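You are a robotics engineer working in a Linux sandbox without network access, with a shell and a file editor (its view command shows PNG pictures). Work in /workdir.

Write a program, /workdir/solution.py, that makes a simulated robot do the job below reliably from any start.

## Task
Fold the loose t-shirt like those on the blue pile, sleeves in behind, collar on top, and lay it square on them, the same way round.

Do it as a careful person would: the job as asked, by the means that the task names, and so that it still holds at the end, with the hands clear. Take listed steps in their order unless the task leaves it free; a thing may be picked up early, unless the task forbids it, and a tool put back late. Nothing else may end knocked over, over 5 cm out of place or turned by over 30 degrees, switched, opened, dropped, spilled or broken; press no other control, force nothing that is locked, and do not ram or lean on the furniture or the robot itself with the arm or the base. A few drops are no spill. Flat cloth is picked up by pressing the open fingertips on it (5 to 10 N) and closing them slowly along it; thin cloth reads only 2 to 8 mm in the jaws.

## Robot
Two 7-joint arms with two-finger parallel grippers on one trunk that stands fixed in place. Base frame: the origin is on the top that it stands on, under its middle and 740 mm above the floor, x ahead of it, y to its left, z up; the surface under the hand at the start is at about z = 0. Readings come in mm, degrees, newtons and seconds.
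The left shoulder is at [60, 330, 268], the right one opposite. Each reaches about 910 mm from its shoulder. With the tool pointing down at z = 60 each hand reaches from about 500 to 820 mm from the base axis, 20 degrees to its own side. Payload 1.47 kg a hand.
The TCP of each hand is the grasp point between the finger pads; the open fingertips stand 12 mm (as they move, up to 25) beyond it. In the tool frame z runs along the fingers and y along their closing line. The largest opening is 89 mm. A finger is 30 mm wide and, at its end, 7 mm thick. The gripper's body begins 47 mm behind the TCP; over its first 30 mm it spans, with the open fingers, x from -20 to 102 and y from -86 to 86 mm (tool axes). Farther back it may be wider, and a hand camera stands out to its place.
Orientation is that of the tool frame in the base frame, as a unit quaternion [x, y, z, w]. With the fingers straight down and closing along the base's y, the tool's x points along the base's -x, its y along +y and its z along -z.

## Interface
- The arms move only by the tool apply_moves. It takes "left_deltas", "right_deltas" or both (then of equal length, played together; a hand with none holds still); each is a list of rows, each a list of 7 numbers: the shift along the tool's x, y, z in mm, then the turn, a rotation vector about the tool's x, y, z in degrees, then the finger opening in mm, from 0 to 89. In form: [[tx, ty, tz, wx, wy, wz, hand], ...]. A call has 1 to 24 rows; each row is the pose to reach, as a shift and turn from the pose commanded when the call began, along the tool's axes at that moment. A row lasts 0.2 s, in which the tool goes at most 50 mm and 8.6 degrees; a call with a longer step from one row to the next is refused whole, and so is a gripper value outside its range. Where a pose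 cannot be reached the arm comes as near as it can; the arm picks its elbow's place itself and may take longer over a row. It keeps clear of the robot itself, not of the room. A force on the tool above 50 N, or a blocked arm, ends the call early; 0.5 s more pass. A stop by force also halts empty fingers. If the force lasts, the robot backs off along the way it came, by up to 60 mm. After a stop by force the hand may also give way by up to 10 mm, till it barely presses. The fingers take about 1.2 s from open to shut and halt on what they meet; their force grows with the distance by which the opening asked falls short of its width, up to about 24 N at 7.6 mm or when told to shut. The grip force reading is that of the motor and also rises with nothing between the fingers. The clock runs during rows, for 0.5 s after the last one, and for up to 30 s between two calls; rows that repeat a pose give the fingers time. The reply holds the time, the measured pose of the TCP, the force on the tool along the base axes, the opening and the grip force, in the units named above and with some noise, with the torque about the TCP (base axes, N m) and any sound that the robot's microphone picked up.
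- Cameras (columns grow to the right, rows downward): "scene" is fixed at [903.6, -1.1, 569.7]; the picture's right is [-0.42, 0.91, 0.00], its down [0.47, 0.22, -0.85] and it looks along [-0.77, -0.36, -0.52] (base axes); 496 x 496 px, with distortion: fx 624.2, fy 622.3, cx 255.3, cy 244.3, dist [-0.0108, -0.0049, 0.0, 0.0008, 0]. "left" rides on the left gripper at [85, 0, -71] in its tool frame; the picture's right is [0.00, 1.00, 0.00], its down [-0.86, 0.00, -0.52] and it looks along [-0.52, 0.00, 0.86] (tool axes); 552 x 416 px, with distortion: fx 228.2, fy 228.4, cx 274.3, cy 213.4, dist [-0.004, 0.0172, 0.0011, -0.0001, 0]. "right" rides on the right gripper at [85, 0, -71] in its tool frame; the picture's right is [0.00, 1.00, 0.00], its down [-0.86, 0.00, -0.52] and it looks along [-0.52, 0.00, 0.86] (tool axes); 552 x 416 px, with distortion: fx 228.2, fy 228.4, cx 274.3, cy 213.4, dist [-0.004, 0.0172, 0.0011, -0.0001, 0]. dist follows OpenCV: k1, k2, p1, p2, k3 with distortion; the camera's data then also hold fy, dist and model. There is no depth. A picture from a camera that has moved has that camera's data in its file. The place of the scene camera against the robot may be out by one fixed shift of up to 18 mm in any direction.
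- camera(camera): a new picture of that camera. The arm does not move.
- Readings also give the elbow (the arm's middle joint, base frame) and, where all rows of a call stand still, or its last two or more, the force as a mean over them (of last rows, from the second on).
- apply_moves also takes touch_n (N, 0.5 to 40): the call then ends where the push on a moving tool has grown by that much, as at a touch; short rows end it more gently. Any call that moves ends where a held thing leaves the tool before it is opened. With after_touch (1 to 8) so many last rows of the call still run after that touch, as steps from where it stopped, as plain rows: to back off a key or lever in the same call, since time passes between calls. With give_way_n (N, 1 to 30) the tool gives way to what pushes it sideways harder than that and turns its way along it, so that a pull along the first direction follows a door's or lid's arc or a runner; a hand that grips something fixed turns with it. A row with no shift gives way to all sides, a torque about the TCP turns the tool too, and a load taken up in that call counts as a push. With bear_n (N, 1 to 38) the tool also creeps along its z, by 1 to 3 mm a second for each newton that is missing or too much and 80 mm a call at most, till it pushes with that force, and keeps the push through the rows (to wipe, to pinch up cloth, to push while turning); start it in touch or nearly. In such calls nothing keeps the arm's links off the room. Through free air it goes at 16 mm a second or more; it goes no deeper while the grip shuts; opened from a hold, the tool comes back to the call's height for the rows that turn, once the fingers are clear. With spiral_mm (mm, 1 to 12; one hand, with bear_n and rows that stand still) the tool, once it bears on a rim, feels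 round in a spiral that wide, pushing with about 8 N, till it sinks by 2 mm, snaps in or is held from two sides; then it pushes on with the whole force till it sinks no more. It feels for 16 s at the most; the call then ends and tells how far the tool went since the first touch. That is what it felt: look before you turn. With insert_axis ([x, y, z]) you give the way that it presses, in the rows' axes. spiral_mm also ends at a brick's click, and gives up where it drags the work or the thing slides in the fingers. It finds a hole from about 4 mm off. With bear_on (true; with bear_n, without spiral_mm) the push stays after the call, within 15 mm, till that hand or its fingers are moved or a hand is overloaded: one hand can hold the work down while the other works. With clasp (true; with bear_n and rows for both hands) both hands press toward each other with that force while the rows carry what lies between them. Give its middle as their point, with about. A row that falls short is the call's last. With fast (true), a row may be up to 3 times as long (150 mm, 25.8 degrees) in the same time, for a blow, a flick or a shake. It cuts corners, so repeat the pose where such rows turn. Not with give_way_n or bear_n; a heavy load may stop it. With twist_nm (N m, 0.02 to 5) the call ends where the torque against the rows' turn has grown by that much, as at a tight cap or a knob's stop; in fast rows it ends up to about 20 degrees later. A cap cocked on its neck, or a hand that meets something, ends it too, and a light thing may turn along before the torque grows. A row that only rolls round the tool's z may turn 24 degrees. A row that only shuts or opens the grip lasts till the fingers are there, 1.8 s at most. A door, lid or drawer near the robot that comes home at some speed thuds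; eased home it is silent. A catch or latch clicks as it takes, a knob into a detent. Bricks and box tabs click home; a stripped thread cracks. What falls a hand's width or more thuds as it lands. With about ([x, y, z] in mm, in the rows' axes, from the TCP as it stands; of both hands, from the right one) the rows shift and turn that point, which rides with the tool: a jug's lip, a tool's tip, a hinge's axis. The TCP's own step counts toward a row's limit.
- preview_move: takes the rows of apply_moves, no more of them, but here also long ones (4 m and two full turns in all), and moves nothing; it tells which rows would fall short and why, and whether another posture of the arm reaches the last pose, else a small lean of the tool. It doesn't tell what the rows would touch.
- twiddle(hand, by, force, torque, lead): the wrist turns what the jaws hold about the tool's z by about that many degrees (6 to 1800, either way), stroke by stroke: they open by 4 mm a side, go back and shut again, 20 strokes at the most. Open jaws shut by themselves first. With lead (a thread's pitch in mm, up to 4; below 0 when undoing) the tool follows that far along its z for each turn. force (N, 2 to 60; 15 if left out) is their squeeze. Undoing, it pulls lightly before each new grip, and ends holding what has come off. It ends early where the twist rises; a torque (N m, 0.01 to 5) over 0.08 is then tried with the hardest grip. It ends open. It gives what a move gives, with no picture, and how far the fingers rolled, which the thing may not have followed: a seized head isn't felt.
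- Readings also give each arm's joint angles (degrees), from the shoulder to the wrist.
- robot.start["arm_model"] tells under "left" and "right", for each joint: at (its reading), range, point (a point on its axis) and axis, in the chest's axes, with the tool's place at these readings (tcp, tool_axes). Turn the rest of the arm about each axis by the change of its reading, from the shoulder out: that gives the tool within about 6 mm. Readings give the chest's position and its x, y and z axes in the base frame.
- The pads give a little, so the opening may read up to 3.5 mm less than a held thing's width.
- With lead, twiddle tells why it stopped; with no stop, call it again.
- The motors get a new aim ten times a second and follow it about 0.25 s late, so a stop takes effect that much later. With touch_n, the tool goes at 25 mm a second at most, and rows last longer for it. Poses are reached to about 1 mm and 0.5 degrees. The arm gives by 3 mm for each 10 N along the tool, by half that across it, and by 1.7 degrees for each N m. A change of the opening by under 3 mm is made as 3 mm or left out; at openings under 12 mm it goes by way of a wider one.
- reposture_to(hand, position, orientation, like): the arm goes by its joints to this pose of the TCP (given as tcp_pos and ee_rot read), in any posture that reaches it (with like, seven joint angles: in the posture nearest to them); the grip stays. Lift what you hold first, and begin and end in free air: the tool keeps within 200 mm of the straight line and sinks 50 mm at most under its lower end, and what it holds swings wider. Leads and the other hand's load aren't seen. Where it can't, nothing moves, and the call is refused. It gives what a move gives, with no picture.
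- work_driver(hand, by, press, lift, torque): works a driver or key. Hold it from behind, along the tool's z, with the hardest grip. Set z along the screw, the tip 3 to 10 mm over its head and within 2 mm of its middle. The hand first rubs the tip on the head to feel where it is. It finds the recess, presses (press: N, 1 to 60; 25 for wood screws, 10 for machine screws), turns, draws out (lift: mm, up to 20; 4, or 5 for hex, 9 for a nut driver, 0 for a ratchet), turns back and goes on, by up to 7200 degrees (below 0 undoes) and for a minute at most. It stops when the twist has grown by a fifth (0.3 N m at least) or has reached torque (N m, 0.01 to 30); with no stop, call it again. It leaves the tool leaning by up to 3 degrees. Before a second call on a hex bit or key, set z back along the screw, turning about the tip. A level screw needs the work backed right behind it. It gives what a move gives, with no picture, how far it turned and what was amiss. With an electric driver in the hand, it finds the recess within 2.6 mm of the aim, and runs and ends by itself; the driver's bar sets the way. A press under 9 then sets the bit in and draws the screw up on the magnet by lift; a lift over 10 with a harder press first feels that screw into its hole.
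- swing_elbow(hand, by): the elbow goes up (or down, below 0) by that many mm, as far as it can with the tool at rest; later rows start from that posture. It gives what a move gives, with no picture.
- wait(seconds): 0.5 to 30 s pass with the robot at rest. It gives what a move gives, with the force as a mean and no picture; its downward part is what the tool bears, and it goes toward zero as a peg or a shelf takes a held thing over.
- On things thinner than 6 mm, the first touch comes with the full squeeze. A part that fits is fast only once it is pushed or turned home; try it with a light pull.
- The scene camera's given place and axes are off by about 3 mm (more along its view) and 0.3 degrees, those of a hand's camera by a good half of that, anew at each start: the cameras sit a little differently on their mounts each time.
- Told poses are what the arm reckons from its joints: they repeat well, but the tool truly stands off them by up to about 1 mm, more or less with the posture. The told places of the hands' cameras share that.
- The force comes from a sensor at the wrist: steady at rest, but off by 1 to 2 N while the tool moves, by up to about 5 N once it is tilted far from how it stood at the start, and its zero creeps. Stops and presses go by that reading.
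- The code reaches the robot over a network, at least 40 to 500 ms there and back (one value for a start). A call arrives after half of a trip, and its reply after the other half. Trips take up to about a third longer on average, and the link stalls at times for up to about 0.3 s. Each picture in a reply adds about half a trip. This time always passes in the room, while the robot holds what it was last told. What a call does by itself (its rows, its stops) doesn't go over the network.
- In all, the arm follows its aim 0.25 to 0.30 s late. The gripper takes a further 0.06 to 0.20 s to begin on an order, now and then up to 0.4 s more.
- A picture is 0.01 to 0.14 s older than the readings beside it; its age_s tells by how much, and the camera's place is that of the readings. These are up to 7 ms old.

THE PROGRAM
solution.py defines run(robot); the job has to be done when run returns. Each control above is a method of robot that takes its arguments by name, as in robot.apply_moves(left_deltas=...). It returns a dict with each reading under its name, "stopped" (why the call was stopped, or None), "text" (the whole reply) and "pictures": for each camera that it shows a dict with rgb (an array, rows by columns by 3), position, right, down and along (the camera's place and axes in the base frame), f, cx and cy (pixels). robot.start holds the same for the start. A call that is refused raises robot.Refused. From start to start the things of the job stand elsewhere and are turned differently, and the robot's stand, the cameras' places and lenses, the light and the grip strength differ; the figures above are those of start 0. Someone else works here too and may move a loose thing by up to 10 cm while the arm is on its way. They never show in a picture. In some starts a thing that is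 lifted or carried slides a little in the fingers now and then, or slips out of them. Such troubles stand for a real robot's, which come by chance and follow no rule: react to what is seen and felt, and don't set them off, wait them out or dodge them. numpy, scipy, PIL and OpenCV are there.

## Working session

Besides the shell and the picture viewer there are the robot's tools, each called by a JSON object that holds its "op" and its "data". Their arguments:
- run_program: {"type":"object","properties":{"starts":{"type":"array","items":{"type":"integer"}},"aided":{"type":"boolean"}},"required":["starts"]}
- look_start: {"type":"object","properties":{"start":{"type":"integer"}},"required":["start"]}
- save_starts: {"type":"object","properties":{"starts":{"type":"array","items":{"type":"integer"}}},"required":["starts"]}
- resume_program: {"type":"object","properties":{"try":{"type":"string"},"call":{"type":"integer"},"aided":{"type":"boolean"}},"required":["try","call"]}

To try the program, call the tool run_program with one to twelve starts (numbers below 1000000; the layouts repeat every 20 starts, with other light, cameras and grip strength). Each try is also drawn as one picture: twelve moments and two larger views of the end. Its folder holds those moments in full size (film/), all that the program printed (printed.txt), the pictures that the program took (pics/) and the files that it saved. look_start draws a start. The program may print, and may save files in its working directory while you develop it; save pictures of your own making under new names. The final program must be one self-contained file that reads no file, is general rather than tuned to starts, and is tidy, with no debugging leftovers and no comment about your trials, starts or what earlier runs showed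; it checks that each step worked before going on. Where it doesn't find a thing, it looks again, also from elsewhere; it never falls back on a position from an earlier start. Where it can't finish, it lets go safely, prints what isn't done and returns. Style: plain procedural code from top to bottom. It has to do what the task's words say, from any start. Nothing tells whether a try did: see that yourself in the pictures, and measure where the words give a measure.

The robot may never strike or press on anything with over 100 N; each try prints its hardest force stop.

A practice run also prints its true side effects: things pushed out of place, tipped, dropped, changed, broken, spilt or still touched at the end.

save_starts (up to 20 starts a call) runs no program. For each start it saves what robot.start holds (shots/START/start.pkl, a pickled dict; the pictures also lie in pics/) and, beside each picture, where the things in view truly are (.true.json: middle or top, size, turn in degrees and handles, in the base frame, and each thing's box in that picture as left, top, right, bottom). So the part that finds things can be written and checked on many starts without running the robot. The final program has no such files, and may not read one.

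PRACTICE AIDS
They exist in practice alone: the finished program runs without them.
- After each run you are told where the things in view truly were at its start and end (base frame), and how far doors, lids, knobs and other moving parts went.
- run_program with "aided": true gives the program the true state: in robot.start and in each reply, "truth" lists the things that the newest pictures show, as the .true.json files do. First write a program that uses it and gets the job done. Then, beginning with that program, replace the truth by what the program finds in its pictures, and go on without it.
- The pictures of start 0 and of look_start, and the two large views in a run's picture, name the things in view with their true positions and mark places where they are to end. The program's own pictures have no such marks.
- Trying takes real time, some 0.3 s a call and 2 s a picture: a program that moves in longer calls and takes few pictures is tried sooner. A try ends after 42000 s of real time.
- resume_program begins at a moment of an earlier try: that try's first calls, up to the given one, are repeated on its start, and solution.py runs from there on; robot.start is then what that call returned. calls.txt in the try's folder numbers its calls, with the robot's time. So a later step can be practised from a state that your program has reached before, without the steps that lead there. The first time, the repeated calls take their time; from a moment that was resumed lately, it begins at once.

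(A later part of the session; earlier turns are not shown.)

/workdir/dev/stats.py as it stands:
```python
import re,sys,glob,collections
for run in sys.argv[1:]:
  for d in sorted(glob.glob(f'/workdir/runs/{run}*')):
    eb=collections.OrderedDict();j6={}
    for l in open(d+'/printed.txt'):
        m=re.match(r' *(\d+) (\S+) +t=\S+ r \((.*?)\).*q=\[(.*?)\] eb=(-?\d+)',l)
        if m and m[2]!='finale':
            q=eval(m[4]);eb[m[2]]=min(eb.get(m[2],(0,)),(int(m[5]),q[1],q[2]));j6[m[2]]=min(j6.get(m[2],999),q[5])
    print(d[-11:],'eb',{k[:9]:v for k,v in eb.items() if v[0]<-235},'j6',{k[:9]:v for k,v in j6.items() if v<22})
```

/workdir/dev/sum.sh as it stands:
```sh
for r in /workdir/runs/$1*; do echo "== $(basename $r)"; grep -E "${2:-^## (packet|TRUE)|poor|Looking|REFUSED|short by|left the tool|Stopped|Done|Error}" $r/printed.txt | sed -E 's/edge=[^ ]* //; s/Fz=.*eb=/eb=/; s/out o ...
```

{"op": "run_program", "data": {"starts": [41,45,47,51,53,58], "aided": true}}

```text
start 41: the program ran to its end; ended at 339 s after 140 calls; force stops 0; side effects: none; picture: runs/024_start41/film.png
truly, at the start (base frame, mm): blue t-shirt middle [471.0, -428.0, 2.0], its own corners (two of the hem, then the upper outer ends) [[373.0, -696.0, 2.0], [185.0, -421.0, 2.0], [423.0, -155.0, 3.0], [707.0, -571.0, 3.0]], the middle of its top edge [638.0, -313.0, 2.0], 100% lying open; folded blue t-shirt middle [211.0, -67.0, 31.0], turned 113.0 degrees; folded blue t-shirt middle [202.0, -66.0, 10.0], turned 110.0 degrees
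truly, at the end (base frame, mm): blue t-shirt middle [212.0, -66.0, 55.0], its own corners (two of the hem, then the upper outer ends) [[176.0, -141.0, 54.0], [115.0, -49.0, 52.0], [178.0, -104.0, 59.0], [168.0, -56.0, 66.0]], the middle of its top edge [104.0, -113.0, 35.0], 30% lying open
ool changed by as much 
123 pinch         t=298.8 l (433,159,6.0) Fz=6.5 w=7.0 gf=24.6 q=[48, 49, 17, 79, -29, 59, 31] eb=248  
124 lift_packet   t=302.7 l (432,195,270.1) Fz=-1.0 w=6.7 gf=23.2 q=[30, 27, 29, 76, -9, 73, 13] eb=296  
124 lift_packet   t=302.7 r (567,195,274.4) Fz=-0.9 w=7.0 gf=19.7 q=[10, 15, -9, 85, 10, 95, 46] eb=-92  
125 check_pile    t=305.4 l (219,343,275.2) Fz=-0.9 w=6.7 gf=23.4 q=[10, -16, 18, 121, 14, 72, -44] eb=244  
125 check_pile    t=305.4 r (346,292,273.0) Fz=-0.9 w=7.0 gf=20.0 q=[26, 4, 2, 102, 16, 78, 92] eb=-122  
## packet (194.9,108.8) hd=23.3 178x223 fill=0.93 top=34.0 edge=45.1,330.5 true pile (196.6,101.8) hd=23.0
127 bring_over_pi t=309.6 l (91,34,263.0) Fz=-1.6 w=6.3 gf=22.7 q=[24, -25, 23, 143, 62, 87, -41] eb=228  
127 bring_over_pi t=309.6 r (218,-15,265.7) Fz=-3.5 w=6.7 gf=19.0 q=[26, -14, 4, 132, 22, 116, 95] eb=-207  
128 lay_on_pile   t=315.0 l (157,205,53.8) Fz=-1.0 w=6.3 gf=22.4 q=[13, 20, 14, 132, 44, 70, -69] eb=342  
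128 lay_on_pile   t=315.0 r (283,156,54.5) Fz=2.5 w=7.0 gf=19.3 q=[27, 38, 2, 100, 17, 97, 89] eb=21  
129 let_go        t=318.1 r (306,182,164.0) Fz=-1.7 w=30.3 gf=0.1 q=[27, 7, 1, 116, 17, 84, 88] eb=-109  
129 let_go        t=318.1 l (163,238,166.2) Fz=-0.7 w=29.6 gf=0.1 q=[15, -14, 17, 139, 34, 68, -51] eb=252  
130 take_posture  t=320.1 l (64,489,320.8) Fz=-0.2 w=29.6 gf=0.1 q=[6, -28, 0, 124, 0, 84, -40] eb=216  
131 take_posture  t=321.8 l (64,488,319.1) Fz=0.0 w=88.8 gf=0.0 q=[6, -28, 0, 124, 0, 84, -40] eb=217  
SAVED lay_on_pile call 131 t 321.8
132 take_posture  t=324.8 r (171,265,289.9) Fz=0.6 w=30.3 gf=0.1 q=[77, 15, -13, 84, -11, 100, 109] eb=-78  
133 take_posture  t=326.8 r (171,264,289.5) Fz=0.6 w=88.4 gf=0.0 q=[77, 15, -13, 84, -12, 99, 109] eb=-79  
135 take_posture  t=329.9 r (171,150,290.6) Fz=0.8 w=88.4 gf=0.0 q=[57, -6, 13, 109, -11, 97, 116] eb=-177  
## packet (196.4,104.2) hd=24.1 193x219 fill=0.91 top=66.0 edge=45.1,330.5 true pile (198.7,103.9) hd=24.0
Done: the shirt lies folded on the pile, at most 12 mm over its edges.
SAVED inspect_pile call 136 t 329.9
137 finale        t=334.4 r (362,48,71.4) Fz=-1.3 w=88.4 gf=0.1 q=[47, -19, -56, 160, 26, 55, 43] eb=-257  
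## TRUE  top 77.0 c [(-2, -1, 55)] corners [(87, 89, 65), (-85, 95, 52), (-100, -110, 45), (96, -105, 35)] own [(52, -65, 54), (-57, -83, 52), (19, -48, 59), (-29, -38, 66)] neck [(-3, -119, 35)]
139 finale        t=338.1 r (600,102,300.0) Fz=0.3 w=88.4 gf=0.1 q=[35, -10, -34, 110, -6, 79, 69] eb=-204

start 45: the program ran to its end; ended at 280 s after 139 calls; force stops 0; side effects: none; picture: runs/024_start45/film.png
truly, at the start (base frame, mm): blue t-shirt middle [449.0, -402.0, 2.0], its own corners (two of the hem, then the upper outer ends) [[387.0, -680.0, 2.0], [165.0, -432.0, 2.0], [366.0, -137.0, 3.0], [703.0, -513.0, 3.0]], the middle of its top edge [600.0, -266.0, 2.0], 100% lying open; folded blue t-shirt middle [208.0, -56.0, 31.0], turned 141.0 degrees; folded blue t-shirt middle [196.0, -63.0, 10.0], turned 138.0 degrees
truly, at the end (base frame, mm): blue t-shirt middle [199.0, -55.0, 54.0], its own corners (two of the hem, then the upper outer ends) [[185.0, -145.0, 49.0], [103.0, -77.0, 52.0], [193.0, -119.0, 51.0], [136.0, -77.0, 65.0]], the middle of its top edge [119.0, -140.0, 30.0], 29% lying open
force on the tool changed by as much 
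122 pinch         t=246.9 l (438,154,6.7) Fz=6.2 w=7.5 gf=20.9 q=[49, 51, 17, 76, -28, 61, 31] eb=245  
123 lift_packet   t=250.3 l (436,188,270.4) Fz=0.1 w=6.8 gf=20.1 q=[31, 28, 29, 74, -10, 74, 14] eb=294  
123 lift_packet   t=250.3 r (569,189,273.3) Fz=-0.1 w=7.2 gf=11.2 q=[12, 14, -11, 86, 11, 95, 44] eb=-93  
124 check_pile    t=253.7 l (95,329,273.4) Fz=0.0 w=6.8 gf=19.8 q=[15, -45, 10, 143, 14, 76, -19] eb=183  
124 check_pile    t=253.7 r (224,341,274.5) Fz=-0.4 w=7.2 gf=10.8 q=[37, 18, 8, 83, 13, 86, 81] eb=-54  
## packet (184.9,110.6) hd=51.8 177x223 fill=0.92 top=33.0 edge=45.0,330.0 true pile (186.7,107.5) hd=51.0
126 bring_over_pi t=257.7 l (130,-5,265.8) Fz=1.1 w=6.8 gf=19.1 q=[42, -37, 22, 154, 81, 57, -21] eb=248  
126 bring_over_pi t=257.7 r (261,13,265.7) Fz=0.1 w=7.2 gf=9.7 q=[35, -1, 7, 118, 5, 120, 80] eb=-142  
127 lay_on_pile   t=263.5 l (105,174,52.5) Fz=1.9 w=6.8 gf=19.4 q=[24, -1, 4, 162, 75, 58, -74] eb=289  
127 lay_on_pile   t=263.5 r (236,193,53.7) Fz=1.5 w=7.2 gf=10.8 q=[41, 49, 6, 81, 5, 107, 84] eb=64  
128 let_go        t=266.3 r (244,227,164.0) Fz=0.3 w=30.0 gf=0.2 q=[37, 19, 6, 99, 9, 91, 79] eb=-47  
128 let_go        t=266.3 l (95,207,163.8) Fz=0.8 w=29.5 gf=0.1 q=[21, -45, 16, 163, 45, 63, -27] eb=192  
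129 take_posture  t=268.1 l (63,488,320.0) Fz=0.4 w=29.5 gf=0.0 q=[5, -28, 0, 124, 0, 84, -40] eb=217  
130 take_posture  t=269.7 l (64,487,319.9) Fz=0.8 w=88.5 gf=0.0 q=[5, -29, 0, 125, 0, 84, -40] eb=215  
SAVED lay_on_pile call 130 t 269.7
131 take_posture  t=271.3 r (162,267,290.4) Fz=-0.3 w=30.0 gf=0.1 q=[76, 16, -11, 82, -11, 100, 110] eb=-73  
132 take_posture  t=272.6 r (162,266,289.9) Fz=-0.2 w=88.8 gf=0.0 q=[76, 16, -11, 83, -12, 100, 110] eb=-74  
134 take_posture  t=274.0 r (162,152,289.9) Fz=0.1 w=88.8 gf=0.0 q=[57, -5, 15, 108, -11, 97, 117] eb=-171  
## packet (178.9,102.0) hd=48.8 183x221 fill=0.93 top=64.0 edge=45.0,330.0 true pile (186.7,107.5) hd=51.0
Done: the shirt lies folded on the pile, at most 18 mm over its edges.
SAVED inspect_pile call 135 t 274.0
136 finale        t=277.1 r (358,137,72.4) Fz=0.1 w=88.8 gf=0.0 q=[29, 12, -20, 131, 35, 73, 25] eb=-92  
## TRUE  top 76.0 c [(-8, -5, 54)] corners [(90, -107, 40), (84, 89, 57), (-89, 91, 64), (-110, -104, 38)] own [(38, -84, 49), (-68, -82, 52), (28, -58, 51), (-43, -62, 65)] neck [(-16, -121, 30)]
138 finale        t=280.0 r (600,100,299.8) Fz=-0.1 w=88.8 gf=0.1 q=[28, -9, -28, 110, -5, 79, 39] eb=-200

start 47: the program ran to its end; ended at 297 s after 131 calls; force stops 0; side effects: none; picture: runs/024_start47/film.png
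truly, at the start (base frame, mm): blue t-shirt middle [501.0, -401.0, 2.0], its own corners (two of the hem, then the upper outer ends) [[466.0, -684.0, 2.0], [221.0, -459.0, 2.0], [393.0, -146.0, 3.0], [764.0, -488.0, 3.0]], the middle of its top edge [638.0, -252.0, 2.0], 100% lying open; folded blue t-shirt middle [169.0, -75.0, 31.0], turned 143.0 degrees; folded blue t-shirt middle [159.0, -84.0, 10.0], turned 140.0 degrees
truly, at the end (base frame, mm): blue t-shirt middle [170.0, -72.0, 54.0], its own corners (two of the hem, then the upper outer ends) [[152.0, -162.0, 49.0], [80.0, -104.0, 47.0], [174.0, -136.0, 57.0], [109.0, -78.0, 69.0]], the middle of its top edge [101.0, -167.0, 40.0], 28% lying open
 on the tool changed by as much 
114 pinch         t=260.2 l (440,152,6.9) Fz=6.1 w=8.1 gf=20.4 q=[49, 51, 16, 76, -28, 60, 30] eb=243  
115 lift_packet   t=263.8 l (439,190,266.5) Fz=-1.2 w=7.2 gf=18.5 q=[31, 28, 28, 74, -10, 74, 13] eb=294  
115 lift_packet   t=263.8 r (567,189,270.5) Fz=-1.3 w=7.2 gf=23.4 q=[8, 14, -7, 88, 10, 94, 46] eb=-98  
116 check_pile    t=268.0 l (78,287,272.4) Fz=-0.1 w=7.2 gf=18.1 q=[21, -51, 11, 146, 15, 78, -10] eb=188  
116 check_pile    t=268.0 r (204,304,273.3) Fz=-0.8 w=7.2 gf=23.8 q=[33, 10, 14, 94, 13, 84, 81] eb=-88  
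## packet (171.9,73.8) hd=53.4 176x220 fill=0.92 top=32.0 edge=45.2,328.1 true pile (172.5,66.5) hd=53.0
118 bring_over_pi t=271.9 l (125,-44,261.5) Fz=-0.7 w=6.9 gf=17.6 q=[46, -36, 29, 153, 87, 48, -18] eb=252  
118 bring_over_pi t=271.9 r (250,-24,262.9) Fz=-2.4 w=6.9 gf=22.9 q=[31, -8, 13, 125, 6, 119, 78] eb=-177  
119 lay_on_pile   t=277.2 l (94,134,51.8) Fz=0.4 w=7.2 gf=18.3 q=[27, -4, 10, 165, 83, 56, -71] eb=278  
119 lay_on_pile   t=277.2 r (220,156,52.9) Fz=0.6 w=7.2 gf=23.5 q=[36, 44, 13, 92, 4, 102, 85] eb=47  
120 let_go        t=281.0 r (229,191,162.1) Fz=-1.6 w=30.0 gf=0.0 q=[30, 14, 14, 108, 10, 89, 77] eb=-71  
120 let_go        t=281.0 l (86,166,164.1) Fz=0.2 w=30.0 gf=0.1 q=[24, -47, 22, 164, 49, 64, -19] eb=194  
121 take_posture  t=283.0 l (63,488,320.1) Fz=-0.1 w=30.0 gf=0.1 q=[5, -29, 0, 125, 0, 84, -40] eb=215  
122 take_posture  t=284.6 l (64,487,320.5) Fz=0.1 w=88.8 gf=0.1 q=[5, -28, 0, 124, 0, 84, -39] eb=216  
SAVED lay_on_pile call 122 t 284.6
123 take_posture  t=286.5 r (149,228,290.3) Fz=-0.6 w=30.0 gf=0.0 q=[74, 10, -5, 91, -12, 99, 114] eb=-102  
124 take_posture  t=288.1 r (150,228,289.6) Fz=-0.6 w=88.8 gf=0.1 q=[74, 10, -5, 91, -12, 99, 114] eb=-102  
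126 take_posture  t=289.9 r (149,113,289.8) Fz=-0.7 w=88.8 gf=0.1 q=[66, -11, 10, 113, -9, 98, 120] eb=-198  
## packet (173.5,64.9) hd=52.2 181x220 fill=0.94 top=59.0 edge=45.2,328.1 true pile (172.5,67.9) hd=53.0
Done: the shirt lies folded on the pile, at most 11 mm over its edges.
SAVED inspect_pile call 127 t 289.9
128 finale        t=293.6 r (347,103,72.2) Fz=-0.9 w=88.8 gf=0.1 q=[43, 8, -34, 137, 34, 73, 23] eb=-108  
## TRUE  top 75.0 c [(-1, 2, 54)] corners [(89, -105, 41), (87, 96, 59), (-84, 93, 54), (-86, -112, 56)] own [(39, -81, 49), (-54, -78, 47), (41, -47, 57), (-46, -40, 69)] neck [(1, -116, 40)]
130 finale        t=296.9 r (600,98,301.1) Fz=-0.2 w=88.8 gf=0.0 q=[39, -12, -38, 110, -7, 79, 39] eb=-212

start 51: the program ran to its end; ended at 328 s after 139 calls; force stops 0; side effects: none; picture: runs/024_start51/film.png
truly, at the start (base frame, mm): blue t-shirt middle [443.0, -385.0, 2.0], its own corners (two of the hem, then the upper outer ends) [[415.0, -669.0, 2.0], [165.0, -448.0, 2.0], [330.0, -132.0, 3.0], [708.0, -466.0, 3.0]], the middle of its top edge [578.0, -233.0, 2.0], 100% lying open; folded blue t-shirt middle [222.0, -43.0, 31.0], turned 143.0 degrees; folded blue t-shirt middle [212.0, -52.0, 10.0], turned 141.0 degrees
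truly, at the end (base frame, mm): blue t-shirt middle [224.0, -37.0, 55.0], its own corners (two of the hem, then the upper outer ends) [[213.0, -112.0, 60.0], [139.0, -67.0, 55.0], [232.0, -100.0, 55.0], [158.0, -43.0, 70.0]], the middle of its top edge [146.0, -130.0, 42.0], 29% lying open
: the force on the tool changed by as much 
122 pinch         t=287.5 l (442,159,7.3) Fz=7.1 w=7.6 gf=18.2 q=[48, 51, 17, 76, -29, 61, 30] eb=245  
123 lift_packet   t=291.4 l (440,194,271.4) Fz=0.0 w=7.6 gf=18.0 q=[31, 28, 28, 73, -10, 74, 14] eb=296  
123 lift_packet   t=291.4 r (570,194,275.8) Fz=-0.1 w=7.6 gf=16.7 q=[10, 15, -9, 85, 10, 95, 45] eb=-92  
124 check_pile    t=295.9 l (91,349,275.1) Fz=0.1 w=7.6 gf=17.9 q=[13, -44, 8, 143, 13, 76, -19] eb=180  
124 check_pile    t=295.9 r (219,369,276.1) Fz=-0.1 w=7.6 gf=17.2 q=[37, 25, 9, 72, 11, 90, 81] eb=-21  
## packet (190.0,138.7) hd=54.1 174x218 fill=0.92 top=37.0 edge=45.0,332.9 true pile (187.4,126.6) hd=53.0
126 bring_over_pi t=300.7 l (139,19,264.2) Fz=-0.5 w=7.2 gf=17.2 q=[39, -38, 21, 155, 79, 58, -21] eb=243  
126 bring_over_pi t=300.7 r (265,43,265.9) Fz=0.2 w=7.2 gf=16.1 q=[35, 5, 8, 111, 4, 122, 78] eb=-112  
127 lay_on_pile   t=306.2 l (108,196,57.0) Fz=0.0 w=7.2 gf=17.4 q=[22, -2, 1, 162, 73, 59, -74] eb=290  
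127 lay_on_pile   t=306.2 r (236,219,57.4) Fz=0.4 w=7.2 gf=15.9 q=[41, 54, 8, 70, 2, 112, 84] eb=78  
128 let_go        t=309.5 r (242,254,168.0) Fz=0.8 w=30.4 gf=0.1 q=[36, 25, 10, 90, 6, 95, 79] eb=-21  
128 let_go        t=309.5 l (97,227,168.4) Fz=0.1 w=30.4 gf=0.1 q=[18, -45, 14, 163, 44, 64, -27] eb=187  
129 take_posture  t=311.5 l (64,488,320.2) Fz=0.4 w=30.4 gf=0.1 q=[5, -28, 0, 124, 0, 84, -40] eb=217  
130 take_posture  t=314.1 l (63,488,320.0) Fz=0.4 w=88.8 gf=0.1 q=[5, -28, 0, 124, 0, 84, -40] eb=216  
SAVED lay_on_pile call 130 t 314.1
131 take_posture  t=316.0 r (165,292,290.1) Fz=0.3 w=30.4 gf=0.1 q=[76, 22, -14, 75, -11, 102, 108] eb=-53  
132 take_posture  t=317.6 r (165,292,290.3) Fz=0.4 w=88.8 gf=0.0 q=[76, 22, -13, 75, -10, 102, 107] eb=-51  
134 take_posture  t=319.9 r (165,177,289.7) Fz=0.5 w=88.8 gf=0.1 q=[66, -1, 4, 104, -12, 97, 116] eb=-151  
## packet (189.8,130.3) hd=51.5 182x217 fill=0.94 top=65.0 edge=45.0,332.9 true pile (187.4,126.6) hd=53.0
Done: the shirt lies folded on the pile, at most 12 mm over its edges.
SAVED inspect_pile call 135 t 319.9
136 finale        t=323.9 r (361,169,72.7) Fz=0.4 w=88.8 gf=0.0 q=[33, 18, -22, 124, 36, 76, 26] eb=-63  
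## TRUE  top 76.0 c [(-2, 6, 55)] corners [(91, -101, 40), (87, 98, 59), (-87, 99, 55), (-96, -101, 41)] own [(34, -61, 60), (-52, -69, 55), (42, -40, 55), (-51, -39, 70)] neck [(-8, -115, 42)]
138 finale        t=327.6 r (600,100,301.0) Fz=0.4 w=88.8 gf=0.1 q=[28, -10, -28, 110, -5, 78, 37] eb=-202

start 53: the program ran to its end; ended at 237 s after 109 calls; force stops 0; side effects: none; picture: runs/024_start53/film.png
truly, at the start (base frame, mm): blue t-shirt middle [441.0, -434.0, 2.0], its own corners (two of the hem, then the upper outer ends) [[358.0, -707.0, 2.0], [156.0, -441.0, 2.0], [380.0, -164.0, 3.0], [685.0, -565.0, 3.0]], the middle of its top edge [603.0, -311.0, 2.0], 100% lying open; folded blue t-shirt middle [175.0, -93.0, 31.0], turned 134.0 degrees; folded blue t-shirt middle [161.0, -94.0, 10.0], turned 131.0 degrees
truly, at the end (base frame, mm): blue t-shirt middle [175.0, -76.0, 56.0], its own corners (two of the hem, then the upper outer ends) [[153.0, -177.0, 48.0], [94.0, -94.0, 60.0], [150.0, -128.0, 47.0], [108.0, -73.0, 71.0]], the middle of its top edge [73.0, -142.0, 43.0], 28% lying open
e on the tool changed by as much 
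 92 pinch         t=204.2 l (443,159,8.4) Fz=6.7 w=9.2 gf=24.6 q=[48, 52, 17, 74, -28, 62, 31] eb=245  
 93 lift_packet   t=207.6 l (438,190,269.6) Fz=-0.8 w=8.4 gf=22.4 q=[31, 28, 28, 73, -10, 74, 16] eb=294  
 93 lift_packet   t=207.6 r (576,194,275.1) Fz=-0.7 w=7.2 gf=22.0 q=[10, 16, -9, 83, 10, 96, 43] eb=-88  
 94 check_pile    t=210.6 l (121,289,274.1) Fz=-0.4 w=8.4 gf=22.1 q=[19, -41, 14, 141, 17, 74, -19] eb=197  
 94 check_pile    t=210.6 r (257,290,274.7) Fz=-0.2 w=7.2 gf=21.5 q=[31, 6, 9, 99, 14, 82, 82] eb=-111  
## packet (187.4,63.9) hd=44.5 177x222 fill=0.93 top=35.0 edge=45.0,326.5 true pile (189.5,58.0) hd=44.0
 96 bring_over_pi t=214.1 l (117,-45,265.3) Fz=-0.7 w=7.6 gf=21.3 q=[44, -32, 25, 150, 81, 57, -23] eb=252  
 96 bring_over_pi t=214.1 r (253,-43,266.7) Fz=-0.5 w=6.8 gf=21.6 q=[29, -13, 8, 130, 9, 120, 81] eb=-202  
 97 lay_on_pile   t=219.1 l (115,139,55.0) Fz=-0.3 w=7.9 gf=21.5 q=[27, 1, 8, 158, 75, 58, -73] eb=286  
 97 lay_on_pile   t=219.1 r (249,140,54.6) Fz=1.7 w=7.2 gf=21.8 q=[35, 39, 7, 99, 7, 99, 85] eb=31  
 98 let_go        t=222.8 r (262,173,165.4) Fz=-0.2 w=30.0 gf=0.0 q=[31, 8, 8, 114, 11, 87, 80] eb=-99  
 98 let_go        t=222.8 l (109,172,167.7) Fz=-0.3 w=29.5 gf=0.0 q=[25, -39, 19, 159, 47, 61, -28] eb=210  
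 99 take_posture  t=224.5 l (64,488,320.8) Fz=-0.1 w=29.5 gf=0.1 q=[5, -28, 0, 124, 0, 84, -40] eb=217  
100 take_posture  t=225.9 l (64,488,319.2) Fz=-0.2 w=88.8 gf=0.1 q=[5, -28, 0, 124, 0, 84, -40] eb=216  
SAVED lay_on_pile call 100 t 225.9
101 take_posture  t=227.8 r (164,220,289.9) Fz=-0.1 w=30.0 gf=0.0 q=[75, 7, -6, 94, -13, 98, 114] eb=-113  
102 take_posture  t=229.2 r (163,219,289.8) Fz=-0.1 w=88.3 gf=0.0 q=[75, 6, -6, 94, -13, 98, 114] eb=-114  
104 take_posture  t=230.6 r (163,105,289.7) Fz=0.0 w=88.3 gf=0.0 q=[56, -14, 17, 116, -8, 97, 117] eb=-217  
## packet (179.0,60.4) hd=41.9 186x227 fill=0.92 top=63.0 edge=45.0,326.5 true pile (189.5,58.0) hd=44.0
Done: the shirt lies folded on the pile, at most 22 mm over its edges.
SAVED inspect_pile call 105 t 230.6
106 finale        t=233.8 r (363,68,73.1) Fz=0.2 w=88.3 gf=0.0 q=[38, 1, -37, 145, 32, 69, 26] eb=-150  
## TRUE  top 81.0 c [(-12, 12, 56)] corners [(86, 92, 67), (-95, 111, 59), (-105, -96, 43), (54, -118, 45)] own [(45, -74, 48), (-56, -59, 60), (8, -42, 47), (-61, -34, 71)] neck [(-36, -107, 43)]
108 finale        t=236.6 r (601,102,299.8) Fz=0.0 w=88.3 gf=0.0 q=[34, -10, -34, 110, -5, 79, 47] eb=-203

start 58: the program ran to its end; ended at 280 s after 139 calls; force stops 0; side effects: none; picture: runs/024_start58/film.png
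truly, at the start (base frame, mm): blue t-shirt middle [478.0, -394.0, 2.0], its own corners (two of the hem, then the upper outer ends) [[441.0, -677.0, 2.0], [198.0, -449.0, 2.0], [373.0, -138.0, 3.0], [741.0, -483.0, 3.0]], the middle of its top edge [617.0, -246.0, 2.0], 100% lying open; folded blue t-shirt middle [203.0, -83.0, 31.0], turned 156.0 degrees; folded blue t-shirt middle [192.0, -90.0, 10.0], turned 153.0 degrees
truly, at the end (base frame, mm): blue t-shirt middle [208.0, -78.0, 57.0], its own corners (two of the hem, then the upper outer ends) [[246.0, -166.0, 53.0], [128.0, -133.0, 54.0], [227.0, -142.0, 60.0], [151.0, -107.0, 70.0]], the middle of its top edge [168.0, -190.0, 43.0], 28% lying open
rce on the tool changed by as much 
122 pinch         t=247.1 l (436,149,7.0) Fz=5.9 w=6.8 gf=20.3 q=[49, 50, 17, 77, -29, 60, 31] eb=244  
123 lift_packet   t=250.5 l (435,188,271.0) Fz=-0.4 w=6.8 gf=19.1 q=[31, 28, 29, 74, -10, 74, 13] eb=294  
123 lift_packet   t=250.5 r (563,186,274.1) Fz=-0.7 w=8.0 gf=20.8 q=[12, 13, -10, 88, 10, 94, 46] eb=-100  
124 check_pile    t=254.1 l (55,279,273.3) Fz=-0.1 w=6.8 gf=19.2 q=[22, -57, 12, 148, 15, 82, 4] eb=180  
124 check_pile    t=254.1 r (174,327,276.4) Fz=-0.7 w=8.0 gf=20.8 q=[39, 19, 12, 81, 11, 90, 73] eb=-46  
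## packet (196.1,93.7) hd=66.4 176x219 fill=0.93 top=35.0 edge=45.2,326.7 true pile (202.2,84.9) hd=66.0
126 bring_over_pi t=257.4 l (175,-35,265.1) Fz=-0.2 w=6.5 gf=18.8 q=[45, -31, 33, 150, 92, 35, -13] eb=248  
126 bring_over_pi t=257.4 r (294,16,266.2) Fz=-0.7 w=7.7 gf=19.9 q=[36, 0, 10, 117, -5, 120, 69] eb=-139  
127 lay_on_pile   t=262.4 l (106,134,54.4) Fz=0.1 w=6.5 gf=19.0 q=[26, -5, 13, 166, 88, 55, -62] eb=274  
127 lay_on_pile   t=262.4 r (222,184,55.5) Fz=1.0 w=7.7 gf=20.1 q=[42, 52, 9, 77, 2, 112, 73] eb=73  
128 let_go        t=265.3 r (230,221,162.9) Fz=-0.4 w=29.6 gf=0.2 q=[34, 25, 10, 94, 10, 98, 66] eb=-21  
128 let_go        t=265.3 l (97,167,166.4) Fz=-0.3 w=30.4 gf=0.0 q=[22, -42, 23, 160, 48, 65, -6] eb=194  
129 take_posture  t=267.1 l (63,488,320.5) Fz=-0.2 w=30.4 gf=0.0 q=[4, -28, 0, 124, 0, 84, -40] eb=215  
130 take_posture  t=268.4 l (64,488,320.0) Fz=-0.2 w=88.7 gf=0.1 q=[4, -28, 1, 124, 0, 84, -40] eb=215  
SAVED lay_on_pile call 130 t 268.4
131 take_posture  t=270.3 r (174,248,290.8) Fz=-0.3 w=29.6 gf=0.1 q=[77, 12, -12, 88, -12, 99, 110] eb=-93  
132 take_posture  t=271.6 r (174,248,289.1) Fz=0.0 w=88.4 gf=0.1 q=[77, 11, -12, 89, -12, 98, 110] eb=-94  
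134 take_posture  t=273.1 r (174,132,289.8) Fz=0.2 w=88.4 gf=0.0 q=[56, -10, 14, 113, -10, 96, 116] eb=-195  
## packet (202.7,90.4) hd=67.9 176x213 fill=0.94 top=70.0 edge=45.2,326.7 true pile (201.5,85.6) hd=66.0
Done: the shirt lies folded on the pile, at most 11 mm over its edges.
SAVED inspect_pile call 135 t 273.1
136 finale        t=276.4 r (359,162,72.8) Fz=0.5 w=88.4 gf=0.0 q=[28, 20, -14, 119, 28, 80, 22] eb=-55  
## TRUE  top 77.0 c [(3, 6, 57)] corners [(100, -97, 40), (90, 98, 57), (-82, 97, 57), (-85, -107, 39)] own [(73, -59, 53), (-48, -77, 54), (46, -45, 60), (-37, -44, 70)] neck [(12, -113, 43)]
138 finale        t=279.4 r (600,101,300.7) Fz=0.0 w=88.4 gf=0.1 q=[22, -9, -23, 110, -4, 79, 24] eb=-197
```

```bash
cd /workdir && cat dev/w.py | head -60; sh dev/sum.sh 024 '^## |poor|Looking|REFUSED|short by|Stopped|Done|Error'; python3 dev/stats.py 024
```

```text
"""w.py run:name ... [cols=N] [s=scale]; name prefix t = top view, z = zoomed top view of the shirt area"""
import sys,glob,os,cv2,numpy as np
sys.path.insert(0,os.path.dirname(__file__))
from v import *
def pick(d,n):
    if n[0] in 'RSL':
        return [f for f in sorted(glob.glob(f'{d}/pics/*_'+{'R':'right','S':'scene','L':'left'}[n[0]]+'.png'))][int(n[1:])]
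    return sorted(glob.glob(f'{d}/pics/{n}*.png'))[0]
if os.path.exists('dev/v.png'): os.remove('dev/v.png')
ims=[];cols=3;sc=1;d=None
for a in sys.argv[1:]:
    if a.startswith('cols='): cols=int(a[5:]);continue
    if a.startswith('s='): sc=float(a[2:]);continue
    if ':' in a:
        r,a=a.split(':'); r=r.split('_'); d=sorted(glob.glob(f'runs/{r[0]}*'+(f'start{r[1]}' if len(r)>1 else '')))[0]
    m=a[0] if a[0] in 'tzpf' else ''
    n=a[len(m):]
    if m=='f':
        f=sorted(glob.glob(f'{d}/film/{n}*.png'))[0]; im=cv2.imread(f)[:,:,::-1].copy()
    else:
        f=pick(d,n); p=load(f)
        im={'t':lambda:ttop(p,s=1.7),'z':lambda:ttop(p,a0=320,a1=900,b0=-240,b1=340,s=1.15),'p':lambda:ttop(p,z=55,a0=0,a1=400,b0=-110,b1=290,s=0.8),'':lambda:p['rgb']}[m]()
    if sc!=1: im=cv2.resize(im,None,fx=sc,fy=sc,interpolation=cv2.INTER_AREA)
    im=np.ascontiguousarray((255*(im/255.)**0.8).astype('u1'))
    cv2.putText(im,os.path.basename(d)+' '+os.path.basename(f)[:-4],(5,14),0,0.45,(255,0,0),1); ims.append(im)
mont(ims,min(cols,len(ims)))
== 024_start41
## o=(590,-198) hd=34.0 fit=0.0 v=-2..450 top=8.0 15:-165/166 65:-165/166 115:-165/166 165:-165/165 215:-166/166 265:-217/216 315:-248/246 365:-224/225 415:-130/130
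## packet (196.0,104.6) hd=22.9 179x219 fill=0.93 top=34.0 true pile (196.6,101.8) hd=23.0
## o=(590,-197) hd=34.1 fit=0.7 v=-0..449 top=8.0 15:-164/165 65:-164/165 115:-165/165 165:-164/165 215:-165/165 265:-215/215 315:-246/246 365:-223/225 415:-127/129
## o=(592,-197) hd=34.0 fit=0.6 v=-3..448 top=30.0 15:-163/112 65:-164/103 115:-165/93 165:-165/92 215:-166/92 265:-215/93 315:-247/97 365:-222/100 415:-127/101
## o=(593,-198) hd=34.1 fit=0.4 v=-0..448 top=29.0 15:-163/94 65:-164/95 115:-165/95 165:-165/94 215:-166/93 265:-215/94 315:-246/97 365:-222/101 415:-127/101
## o=(592,-198) hd=34.1 fit=0.7 v=3..446 top=29.0 15:-103/93 65:-147/95 115:-115/95 165:-93/94 215:-93/94 265:-93/95 315:-96/97 365:-97/100 415:-96/100
## o=(654,-178) hd=37.1 fit=2.6 v=4..445 top=29.0 15:-85/87 65:-157/92 115:-125/94 165:-93/97 215:-91/98 265:-91/98 315:-96/99 365:-99/99 415:-98/97
## o=(658,-181) hd=37.7 fit=1.5 v=3..447 top=29.0 15:-97/91 65:-97/94 115:-96/95 165:-94/95 215:-94/96 265:-93/96 315:-96/98 365:-98/100 415:-98/99
## o=(664,-179) hd=37.3 fit=0.9 v=4..445 top=26.0 15:-96/93 65:-96/95 115:-96/95 165:-95/95 215:-95/95 265:-95/94 315:-98/98 365:-98/101 415:-98/102
## o=(481,-98) hd=42.7 fit=0.7 v=2..429 top=27.0 15:-97/92 65:-96/95 115:-96/96 165:-94/96 215:-94/95 265:-95/94 315:-98/98 365:-98/100 415:-96/100
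## o=(483,-98) hd=42.9 fit=0.5 v=213..429 top=39.0 215:-32/90 265:-95/98 315:-99/100 365:-98/98 415:-99/99
## packet (494.6,222.3) hd=43.0 198x216 fill=0.96 top=None true pile (196.6,101.8) hd=23.0
## o=(500,-94) hd=45.4 fit=1.2 v=216..423 top=28.0 215:-5/54 265:-95/97 315:-99/100 365:-100/101 415:-98/99
## packet (498.3,224.8) hd=45.2 199x207 fill=0.97 top=None true pile (196.6,101.8) hd=23.0
## packet (194.9,108.8) hd=23.3 178x223 fill=0.93 top=34.0 true pile (196.6,101.8) hd=23.0
## packet (196.4,104.2) hd=24.1 193x219 fill=0.91 top=66.0 true pile (198.7,103.9) hd=24.0
Done: the shirt lies folded on the pile, at most 12 mm over its edges.
## TRUE  top 77.0 c [(-2, -1, 55)] corners [(87, 89, 65), (-85, 95, 52), (-100, -110, 45), (96, -105, 35)] own [(52, -65, 54), (-57, -83, 52), (19, -48, 59), (-29, -38, 66)] neck [(-3, -119, 35)]
== 024_start45
## o=(585,-199) hd=41.5 fit=0.0 v=-2..447 top=8.0 15:-164/165 65:-164/165 115:-164/165 165:-164/165 215:-164/164 265:-216/216 315:-248/247 365:-222/223 415:-124/125
## packet (186.7,106.5) hd=51.7 177x220 fill=0.93 top=33.0 true pile (186.7,107.5) hd=51.0
## o=(586,-199) hd=41.5 fit=0.7 v=0..447 top=8.0 15:-163/165 65:-163/164 115:-163/164 165:-163/164 215:-164/164 265:-215/214 315:-247/245 365:-220/222 415:-123/123
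## o=(587,-198) hd=41.6 fit=0.4 v=-3..446 top=30.0 15:-162/117 65:-163/113 115:-163/92 165:-164/92 215:-164/91 265:-216/90 315:-247/91 365:-220/95 415:-122/90
## o=(587,-198) hd=41.4 fit=0.4 v=-0..446 top=26.0 15:-162/93 65:-163/92 115:-163/93 165:-164/92 215:-165/91 265:-215/90 315:-247/91 365:-220/95 415:-122/91
## o=(586,-198) hd=41.4 fit=0.6 v=2..444 top=31.0 15:-112/92 65:-138/93 115:-102/93 165:-92/92 215:-92/92 265:-91/91 315:-92/92 365:-95/94 415:-92/90
## o=(664,-177) hd=43.4 fit=1.6 v=3..442 top=30.0 15:-102/88 65:-149/91 115:-110/92 165:-94/93 215:-92/94 265:-92/93 315:-94/92 365:-97/94 415:-94/87
## o=(666,-180) hd=43.9 fit=0.9 v=3..443 top=30.0 15:-95/91 65:-95/91 115:-94/91 165:-93/92 215:-93/93 265:-92/93 315:-93/92 365:-95/94 415:-94/90
## o=(668,-176) hd=43.2 fit=1.0 v=3..441 top=25.0 15:-97/90 65:-97/91 115:-95/93 165:-94/93 215:-92/93 265:-92/92 315:-94/94 365:-97/95 415:-96/85
## o=(484,-100) hd=43.5 fit=0.8 v=4..429 top=25.0 15:-95/91 65:-97/92 115:-95/93 165:-94/93 215:-94/93 265:-92/91 315:-94/93 365:-95/96 415:-95/84
## o=(491,-101) hd=44.3 fit=0.8 v=213..428 top=36.0 215:-85/89 265:-94/95 315:-95/96 365:-96/96 415:-95/84
## packet (495.3,219.7) hd=44.2 191x215 fill=0.98 top=None true pile (186.7,107.5) hd=51.0
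## o=(507,-99) hd=46.2 fit=0.8 v=213..427 top=30.0 215:-67/86 265:-94/94 315:-94/96 365:-96/97 415:-97/86
## packet (500.8,221.1) hd=46.0 191x214 fill=0.98 top=None true pile (186.7,107.5) hd=51.0
## packet (184.9,110.6) hd=51.8 177x223 fill=0.92 top=33.0 true pile (186.7,107.5) hd=51.0
## packet (178.9,102.0) hd=48.8 183x221 fill=0.93 top=64.0 true pile (186.7,107.5) hd=51.0
Done: the shirt lies folded on the pile, at most 18 mm over its edges.
## TRUE  top 76.0 c [(-8, -5, 54)] corners [(90, -107, 40), (84, 89, 57), (-89, 91, 64), (-110, -104, 38)] own [(38, -84, 49), (-68, -82, 52), (28, -58, 51), (-43, -62, 65)] neck [(-16, -121, 30)]
== 024_start47
## o=(648,-157) hd=47.5 fit=0.0 v=-1..444 top=8.0 15:-163/163 65:-164/163 115:-163/163 165:-163/163 215:-163/163 265:-215/215 315:-246/247 365:-215/215 415:-114/115
## packet (174.6,67.8) hd=53.5 176x218 fill=0.93 top=32.0 true pile (172.5,66.5) hd=53.0
## o=(649,-157) hd=47.5 fit=0.7 v=0..444 top=8.0 15:-163/162 65:-162/162 115:-162/163 165:-162/163 215:-163/162 265:-214/214 315:-245/246 365:-214/214 415:-115/113
## o=(651,-156) hd=47.0 fit=0.6 v=-3..443 top=31.0 15:-162/117 65:-163/111 115:-163/90 165:-163/90 215:-162/90 265:-213/89 315:-245/90 365:-211/93 415:-114/91
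## o=(651,-155) hd=47.1 fit=0.3 v=1..442 top=25.0 15:-161/92 65:-163/93 115:-163/91 165:-163/90 215:-164/90 265:-214/89 315:-246/91 365:-212/93 415:-113/91
## o=(651,-155) hd=46.9 fit=1.0 v=0..441 top=32.0 15:-108/89 65:-142/92 115:-104/91 165:-87/91 215:-87/92 265:-89/90 315:-91/91 365:-93/92 415:-91/90
## o=(650,-155) hd=46.9 fit=0.4 v=-1..440 top=32.0 15:-93/90 65:-93/92 115:-92/91 165:-88/91 215:-88/91 265:-88/90 315:-90/92 365:-93/92 415:-90/89
## o=(654,-151) hd=46.0 fit=0.8 v=1..440 top=24.0 15:-94/90 65:-93/93 115:-93/93 165:-92/91 215:-92/92 265:-91/90 315:-91/93 365:-93/93 415:-88/89
## o=(485,-97) hd=42.7 fit=0.5 v=0..427 top=24.0 15:-93/91 65:-94/93 115:-93/93 165:-93/92 215:-92/92 265:-91/90 315:-91/92 365:-93/93 415:-88/88
## o=(484,-97) hd=42.6 fit=1.0 v=213..427 top=34.0 215:-54/80 265:-92/93 315:-94/93 365:-94/93 415:-92/90
## packet (497.4,223.1) hd=42.5 187x213 fill=0.96 top=None true pile (172.5,66.5) hd=53.0
## o=(502,-95) hd=44.9 fit=1.1 v=215..422 top=28.0 215:-78/16 265:-92/91 315:-94/93 365:-95/95 415:-87/92
## packet (501.8,223.4) hd=44.7 187x208 fill=0.98 top=None true pile (172.5,66.5) hd=53.0
## packet (171.9,73.8) hd=53.4 176x220 fill=0.92 top=32.0 true pile (172.5,66.5) hd=53.0
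## packet (173.5,64.9) hd=52.2 181x220 fill=0.94 top=59.0 true pile (172.5,67.9) hd=53.0
Done: the shirt lies folded on the pile, at most 11 mm over its edges.
## TRUE  top 75.0 c [(-1, 2, 54)] corners [(89, -105, 41), (87, 96, 59), (-84, 93, 54), (-86, -112, 56)] own [(39, -81, 49), (-54, -78, 47), (41, -47, 57), (-46, -40, 69)] neck [(1, -116, 40)]
== 024_start51
## o=(599,-189) hd=48.5 fit=0.0 v=-1..449 top=8.0 15:-165/165 65:-164/164 115:-165/165 165:-165/165 215:-165/165 265:-216/216 315:-247/247 365:-225/225 415:-127/129
## packet (190.0,131.8) hd=54.3 175x217 fill=0.93 top=37.0 true pile (187.4,126.6) hd=53.0
## o=(599,-189) hd=48.5 fit=0.6 v=0..448 top=8.0 15:-164/164 65:-164/164 115:-165/164 165:-164/165 215:-165/164 265:-214/215 315:-246/245 365:-223/223 415:-126/126
## o=(601,-188) hd=48.3 fit=0.7 v=-2..447 top=30.0 15:-163/112 65:-164/102 115:-164/91 165:-165/89 215:-165/89 265:-215/89 315:-246/92 365:-223/97 415:-126/98
## o=(604,-188) hd=48.9 fit=0.5 v=-1..447 top=24.0 15:-163/93 65:-163/92 115:-164/92 165:-165/91 215:-165/91 265:-214/90 315:-246/93 365:-223/97 415:-126/98
## o=(603,-188) hd=48.7 fit=1.2 v=3..445 top=27.0 15:-96/91 65:-143/92 115:-105/92 165:-83/91 215:-84/92 265:-87/91 315:-90/93 365:-93/96 415:-93/96
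## o=(670,-171) hd=50.2 fit=1.5 v=3..445 top=25.0 15:-89/87 65:-151/90 115:-112/93 165:-84/93 215:-83/94 265:-87/93 315:-90/94 365:-94/95 415:-95/94
## o=(671,-172) hd=50.4 fit=0.6 v=2..446 top=27.0 15:-94/88 65:-93/90 115:-89/92 165:-86/93 215:-85/94 265:-87/93 315:-89/94 365:-94/95 415:-94/94
## o=(676,-166) hd=49.7 fit=1.3 v=3..443 top=23.0 15:-92/90 65:-93/91 115:-91/93 165:-91/93 215:-91/93 265:-89/91 315:-90/94 365:-93/98 415:-93/97
## o=(484,-100) hd=43.3 fit=1.2 v=-0..432 top=23.0 15:-91/93 65:-94/93 115:-93/94 165:-92/92 215:-92/92 265:-91/91 315:-91/94 365:-92/99 415:-91/98
## o=(494,-100) hd=44.8 fit=0.7 v=220..430 top=31.0 265:-92/95 315:-91/98 365:-92/98 415:-91/98
## packet (498.4,224.7) hd=44.2 189x211 fill=0.98 top=None true pile (187.4,126.6) hd=53.0
## o=(511,-100) hd=46.6 fit=0.9 v=218..432 top=28.0 265:-91/94 315:-90/98 365:-92/98 415:-91/98
## packet (505.2,224.6) hd=46.0 189x213 fill=0.98 top=None true pile (187.4,126.6) hd=53.0
## packet (190.0,138.7) hd=54.1 174x218 fill=0.92 top=37.0 true pile (187.4,126.6) hd=53.0
## packet (189.8,130.3) hd=51.5 182x217 fill=0.94 top=65.0 true pile (187.4,126.6) hd=53.0
Done: the shirt lies folded on the pile, at most 12 mm over its edges.
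## TRUE  top 76.0 c [(-2, 6, 55)] corners [(91, -101, 40), (87, 98, 59), (-87, 99, 55), (-96, -101, 41)] own [(34, -61, 60), (-52, -69, 55), (42, -40, 55), (-51, -39, 70)] neck [(-8, -115, 42)]
== 024_start53
## o=(586,-231) hd=37.0 fit=0.0 v=-1..451 top=8.0 15:-165/166 65:-165/166 115:-166/166 165:-166/166 215:-166/166 265:-215/215 315:-248/247 365:-227/228 415:-133/134
## packet (188.1,59.5) hd=44.7 177x219 fill=0.93 top=35.0 true pile (189.5,58.0) hd=44.0
## o=(585,-230) hd=37.0 fit=0.7 v=0..451 top=8.0 15:-165/165 65:-164/165 115:-165/165 165:-165/165 215:-165/165 265:-214/214 315:-247/245 365:-225/227 415:-130/132
## o=(587,-230) hd=36.8 fit=0.7 v=-7..449 top=20.0 15:-165/103 65:-165/99 115:-165/95 165:-165/93 215:-165/92 265:-214/92 315:-247/94 365:-224/97 415:-130/99
## o=(587,-230) hd=37.0 fit=0.7 v=-11..448 top=34.0 15:-99/102 65:-97/99 115:-96/96 165:-94/94 215:-93/93 265:-90/93 315:-88/95 365:-91/96 415:-84/97
## o=(591,-228) hd=35.8 fit=1.5 v=-4..447 top=30.0 15:-103/103 65:-102/100 115:-97/97 165:-95/97 215:-94/95 265:-93/93 315:-90/95 365:-94/98 415:-82/98
## o=(485,-102) hd=42.2 fit=0.7 v=-4..429 top=30.0 15:-103/103 65:-103/101 115:-99/98 165:-96/97 215:-93/96 265:-92/94 315:-89/96 365:-96/98 415:-81/97
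## o=(488,-103) hd=43.0 fit=1.5 v=211..429 top=37.0 215:-89/89 265:-90/102 315:-92/102 365:-99/102 415:-83/94
## packet (503.5,215.2) hd=44.7 195x216 fill=0.98 top=None true pile (189.5,58.0) hd=44.0
## o=(503,-101) hd=45.2 fit=1.0 v=212..424 top=33.0 215:-83/79 265:-90/101 315:-93/101 365:-99/104 415:-85/95
## packet (506.8,218.0) hd=47.4 195x216 fill=0.97 top=None true pile (189.5,58.0) hd=44.0
## packet (187.4,63.9) hd=44.5 177x222 fill=0.93 top=35.0 true pile (189.5,58.0) hd=44.0
## packet (179.0,60.4) hd=41.9 186x227 fill=0.92 top=63.0 true pile (189.5,58.0) hd=44.0
Done: the shirt lies folded on the pile, at most 22 mm over its edges.
## TRUE  top 81.0 c [(-12, 12, 56)] corners [(86, 92, 67), (-95, 111, 59), (-105, -96, 43), (54, -118, 45)] own [(45, -74, 48), (-56, -59, 60), (8, -42, 47), (-61, -34, 71)] neck [(-36, -107, 43)]
== 024_start58
## o=(621,-175) hd=47.0 fit=0.0 v=-1..449 top=8.0 15:-165/164 65:-165/165 115:-165/164 165:-165/165 215:-165/165 265:-215/215 315:-246/246 365:-225/224 415:-128/129
## packet (198.9,87.9) hd=66.7 176x218 fill=0.93 top=35.0 true pile (202.2,84.9) hd=66.0
## o=(621,-175) hd=47.0 fit=0.6 v=1..448 top=8.0 15:-164/164 65:-164/164 115:-164/164 165:-164/164 215:-165/164 265:-214/214 315:-245/246 365:-222/223 415:-128/126
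## o=(624,-174) hd=46.9 fit=0.6 v=-2..448 top=31.0 15:-163/115 65:-164/115 115:-164/90 165:-165/88 215:-165/87 265:-213/86 315:-245/88 365:-221/88 415:-126/91
## o=(623,-174) hd=46.8 fit=0.2 v=1..448 top=31.0 15:-163/87 65:-164/89 115:-164/89 165:-164/89 215:-165/89 265:-213/87 315:-245/88 365:-221/88 415:-126/91
## o=(623,-174) hd=46.9 fit=0.6 v=1..446 top=31.0 15:-121/87 65:-127/88 115:-95/89 165:-95/90 215:-94/89 265:-93/88 315:-93/89 365:-94/88 415:-91/92
## o=(664,-166) hd=49.5 fit=1.9 v=1..443 top=31.0 15:-120/81 65:-144/86 115:-98/89 165:-95/92 215:-92/92 265:-92/90 315:-94/90 365:-95/87 415:-92/91
## o=(670,-167) hd=50.6 fit=1.4 v=0..445 top=31.0 15:-97/85 65:-97/87 115:-95/89 165:-95/89 215:-94/91 265:-94/90 315:-93/90 365:-94/88 415:-91/92
## o=(672,-161) hd=49.4 fit=0.9 v=1..445 top=30.0 15:-98/87 65:-98/89 115:-97/90 165:-96/90 215:-94/90 265:-93/89 315:-94/91 365:-93/92 415:-91/92
## o=(489,-104) hd=43.6 fit=0.6 v=1..431 top=30.0 15:-97/89 65:-98/89 115:-97/90 165:-96/91 215:-95/91 265:-94/89 315:-95/91 365:-93/92 415:-90/90
## o=(489,-104) hd=43.4 fit=0.8 v=217..431 top=34.0 265:-97/93 315:-96/93 365:-94/92 415:-93/95
## packet (496.5,220.7) hd=42.1 189x216 fill=0.96 top=None true pile (202.2,84.9) hd=66.0
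## o=(509,-106) hd=46.4 fit=1.2 v=217..433 top=30.0 265:-96/90 315:-95/92 365:-94/92 415:-93/96
## packet (499.2,218.1) hd=44.8 187x215 fill=0.98 top=None true pile (202.2,84.9) hd=66.0
## packet (196.1,93.7) hd=66.4 176x219 fill=0.93 top=35.0 true pile (202.2,84.9) hd=66.0
## packet (202.7,90.4) hd=67.9 176x213 fill=0.94 top=70.0 true pile (201.5,85.6) hd=66.0
Done: the shirt lies folded on the pile, at most 11 mm over its edges.
## TRUE  top 77.0 c [(3, 6, 57)] corners [(100, -97, 40), (90, 98, 57), (-82, 97, 57), (-85, -107, 39)] own [(73, -59, 53), (-48, -77, 54), (46, -45, 60), (-37, -44, 70)] neck [(12, -113, 43)]
024_start41 eb {} j6 {'pinch': 19}
024_start45 eb {} j6 {'pinch': 18, 'fold_edge': 19}
024_start47 eb {'take_post': (-236, -20, -13), 'pinch': (-249, -28, -14)} j6 {'pinch': 18, 'fold_edge': 20}
024_start51 eb {} j6 {'pinch': 19, 'fold_edge': 17}
024_start53 eb {} j6 {'pinch': 19, 'fold_edge': 19}
024_start58 eb {'take_post': (-243, -20, -19)} j6 {'pinch': 18, 'fold_edge': 19}
```

```bash
cd /workdir && python3 dev/w.py 024_41:pR-2 024_45:pR-2 024_47:pR-2 024_51:pR-2 024_53:pR-2 024_58:pR-2 cols=3
```

```text
(no output)
```

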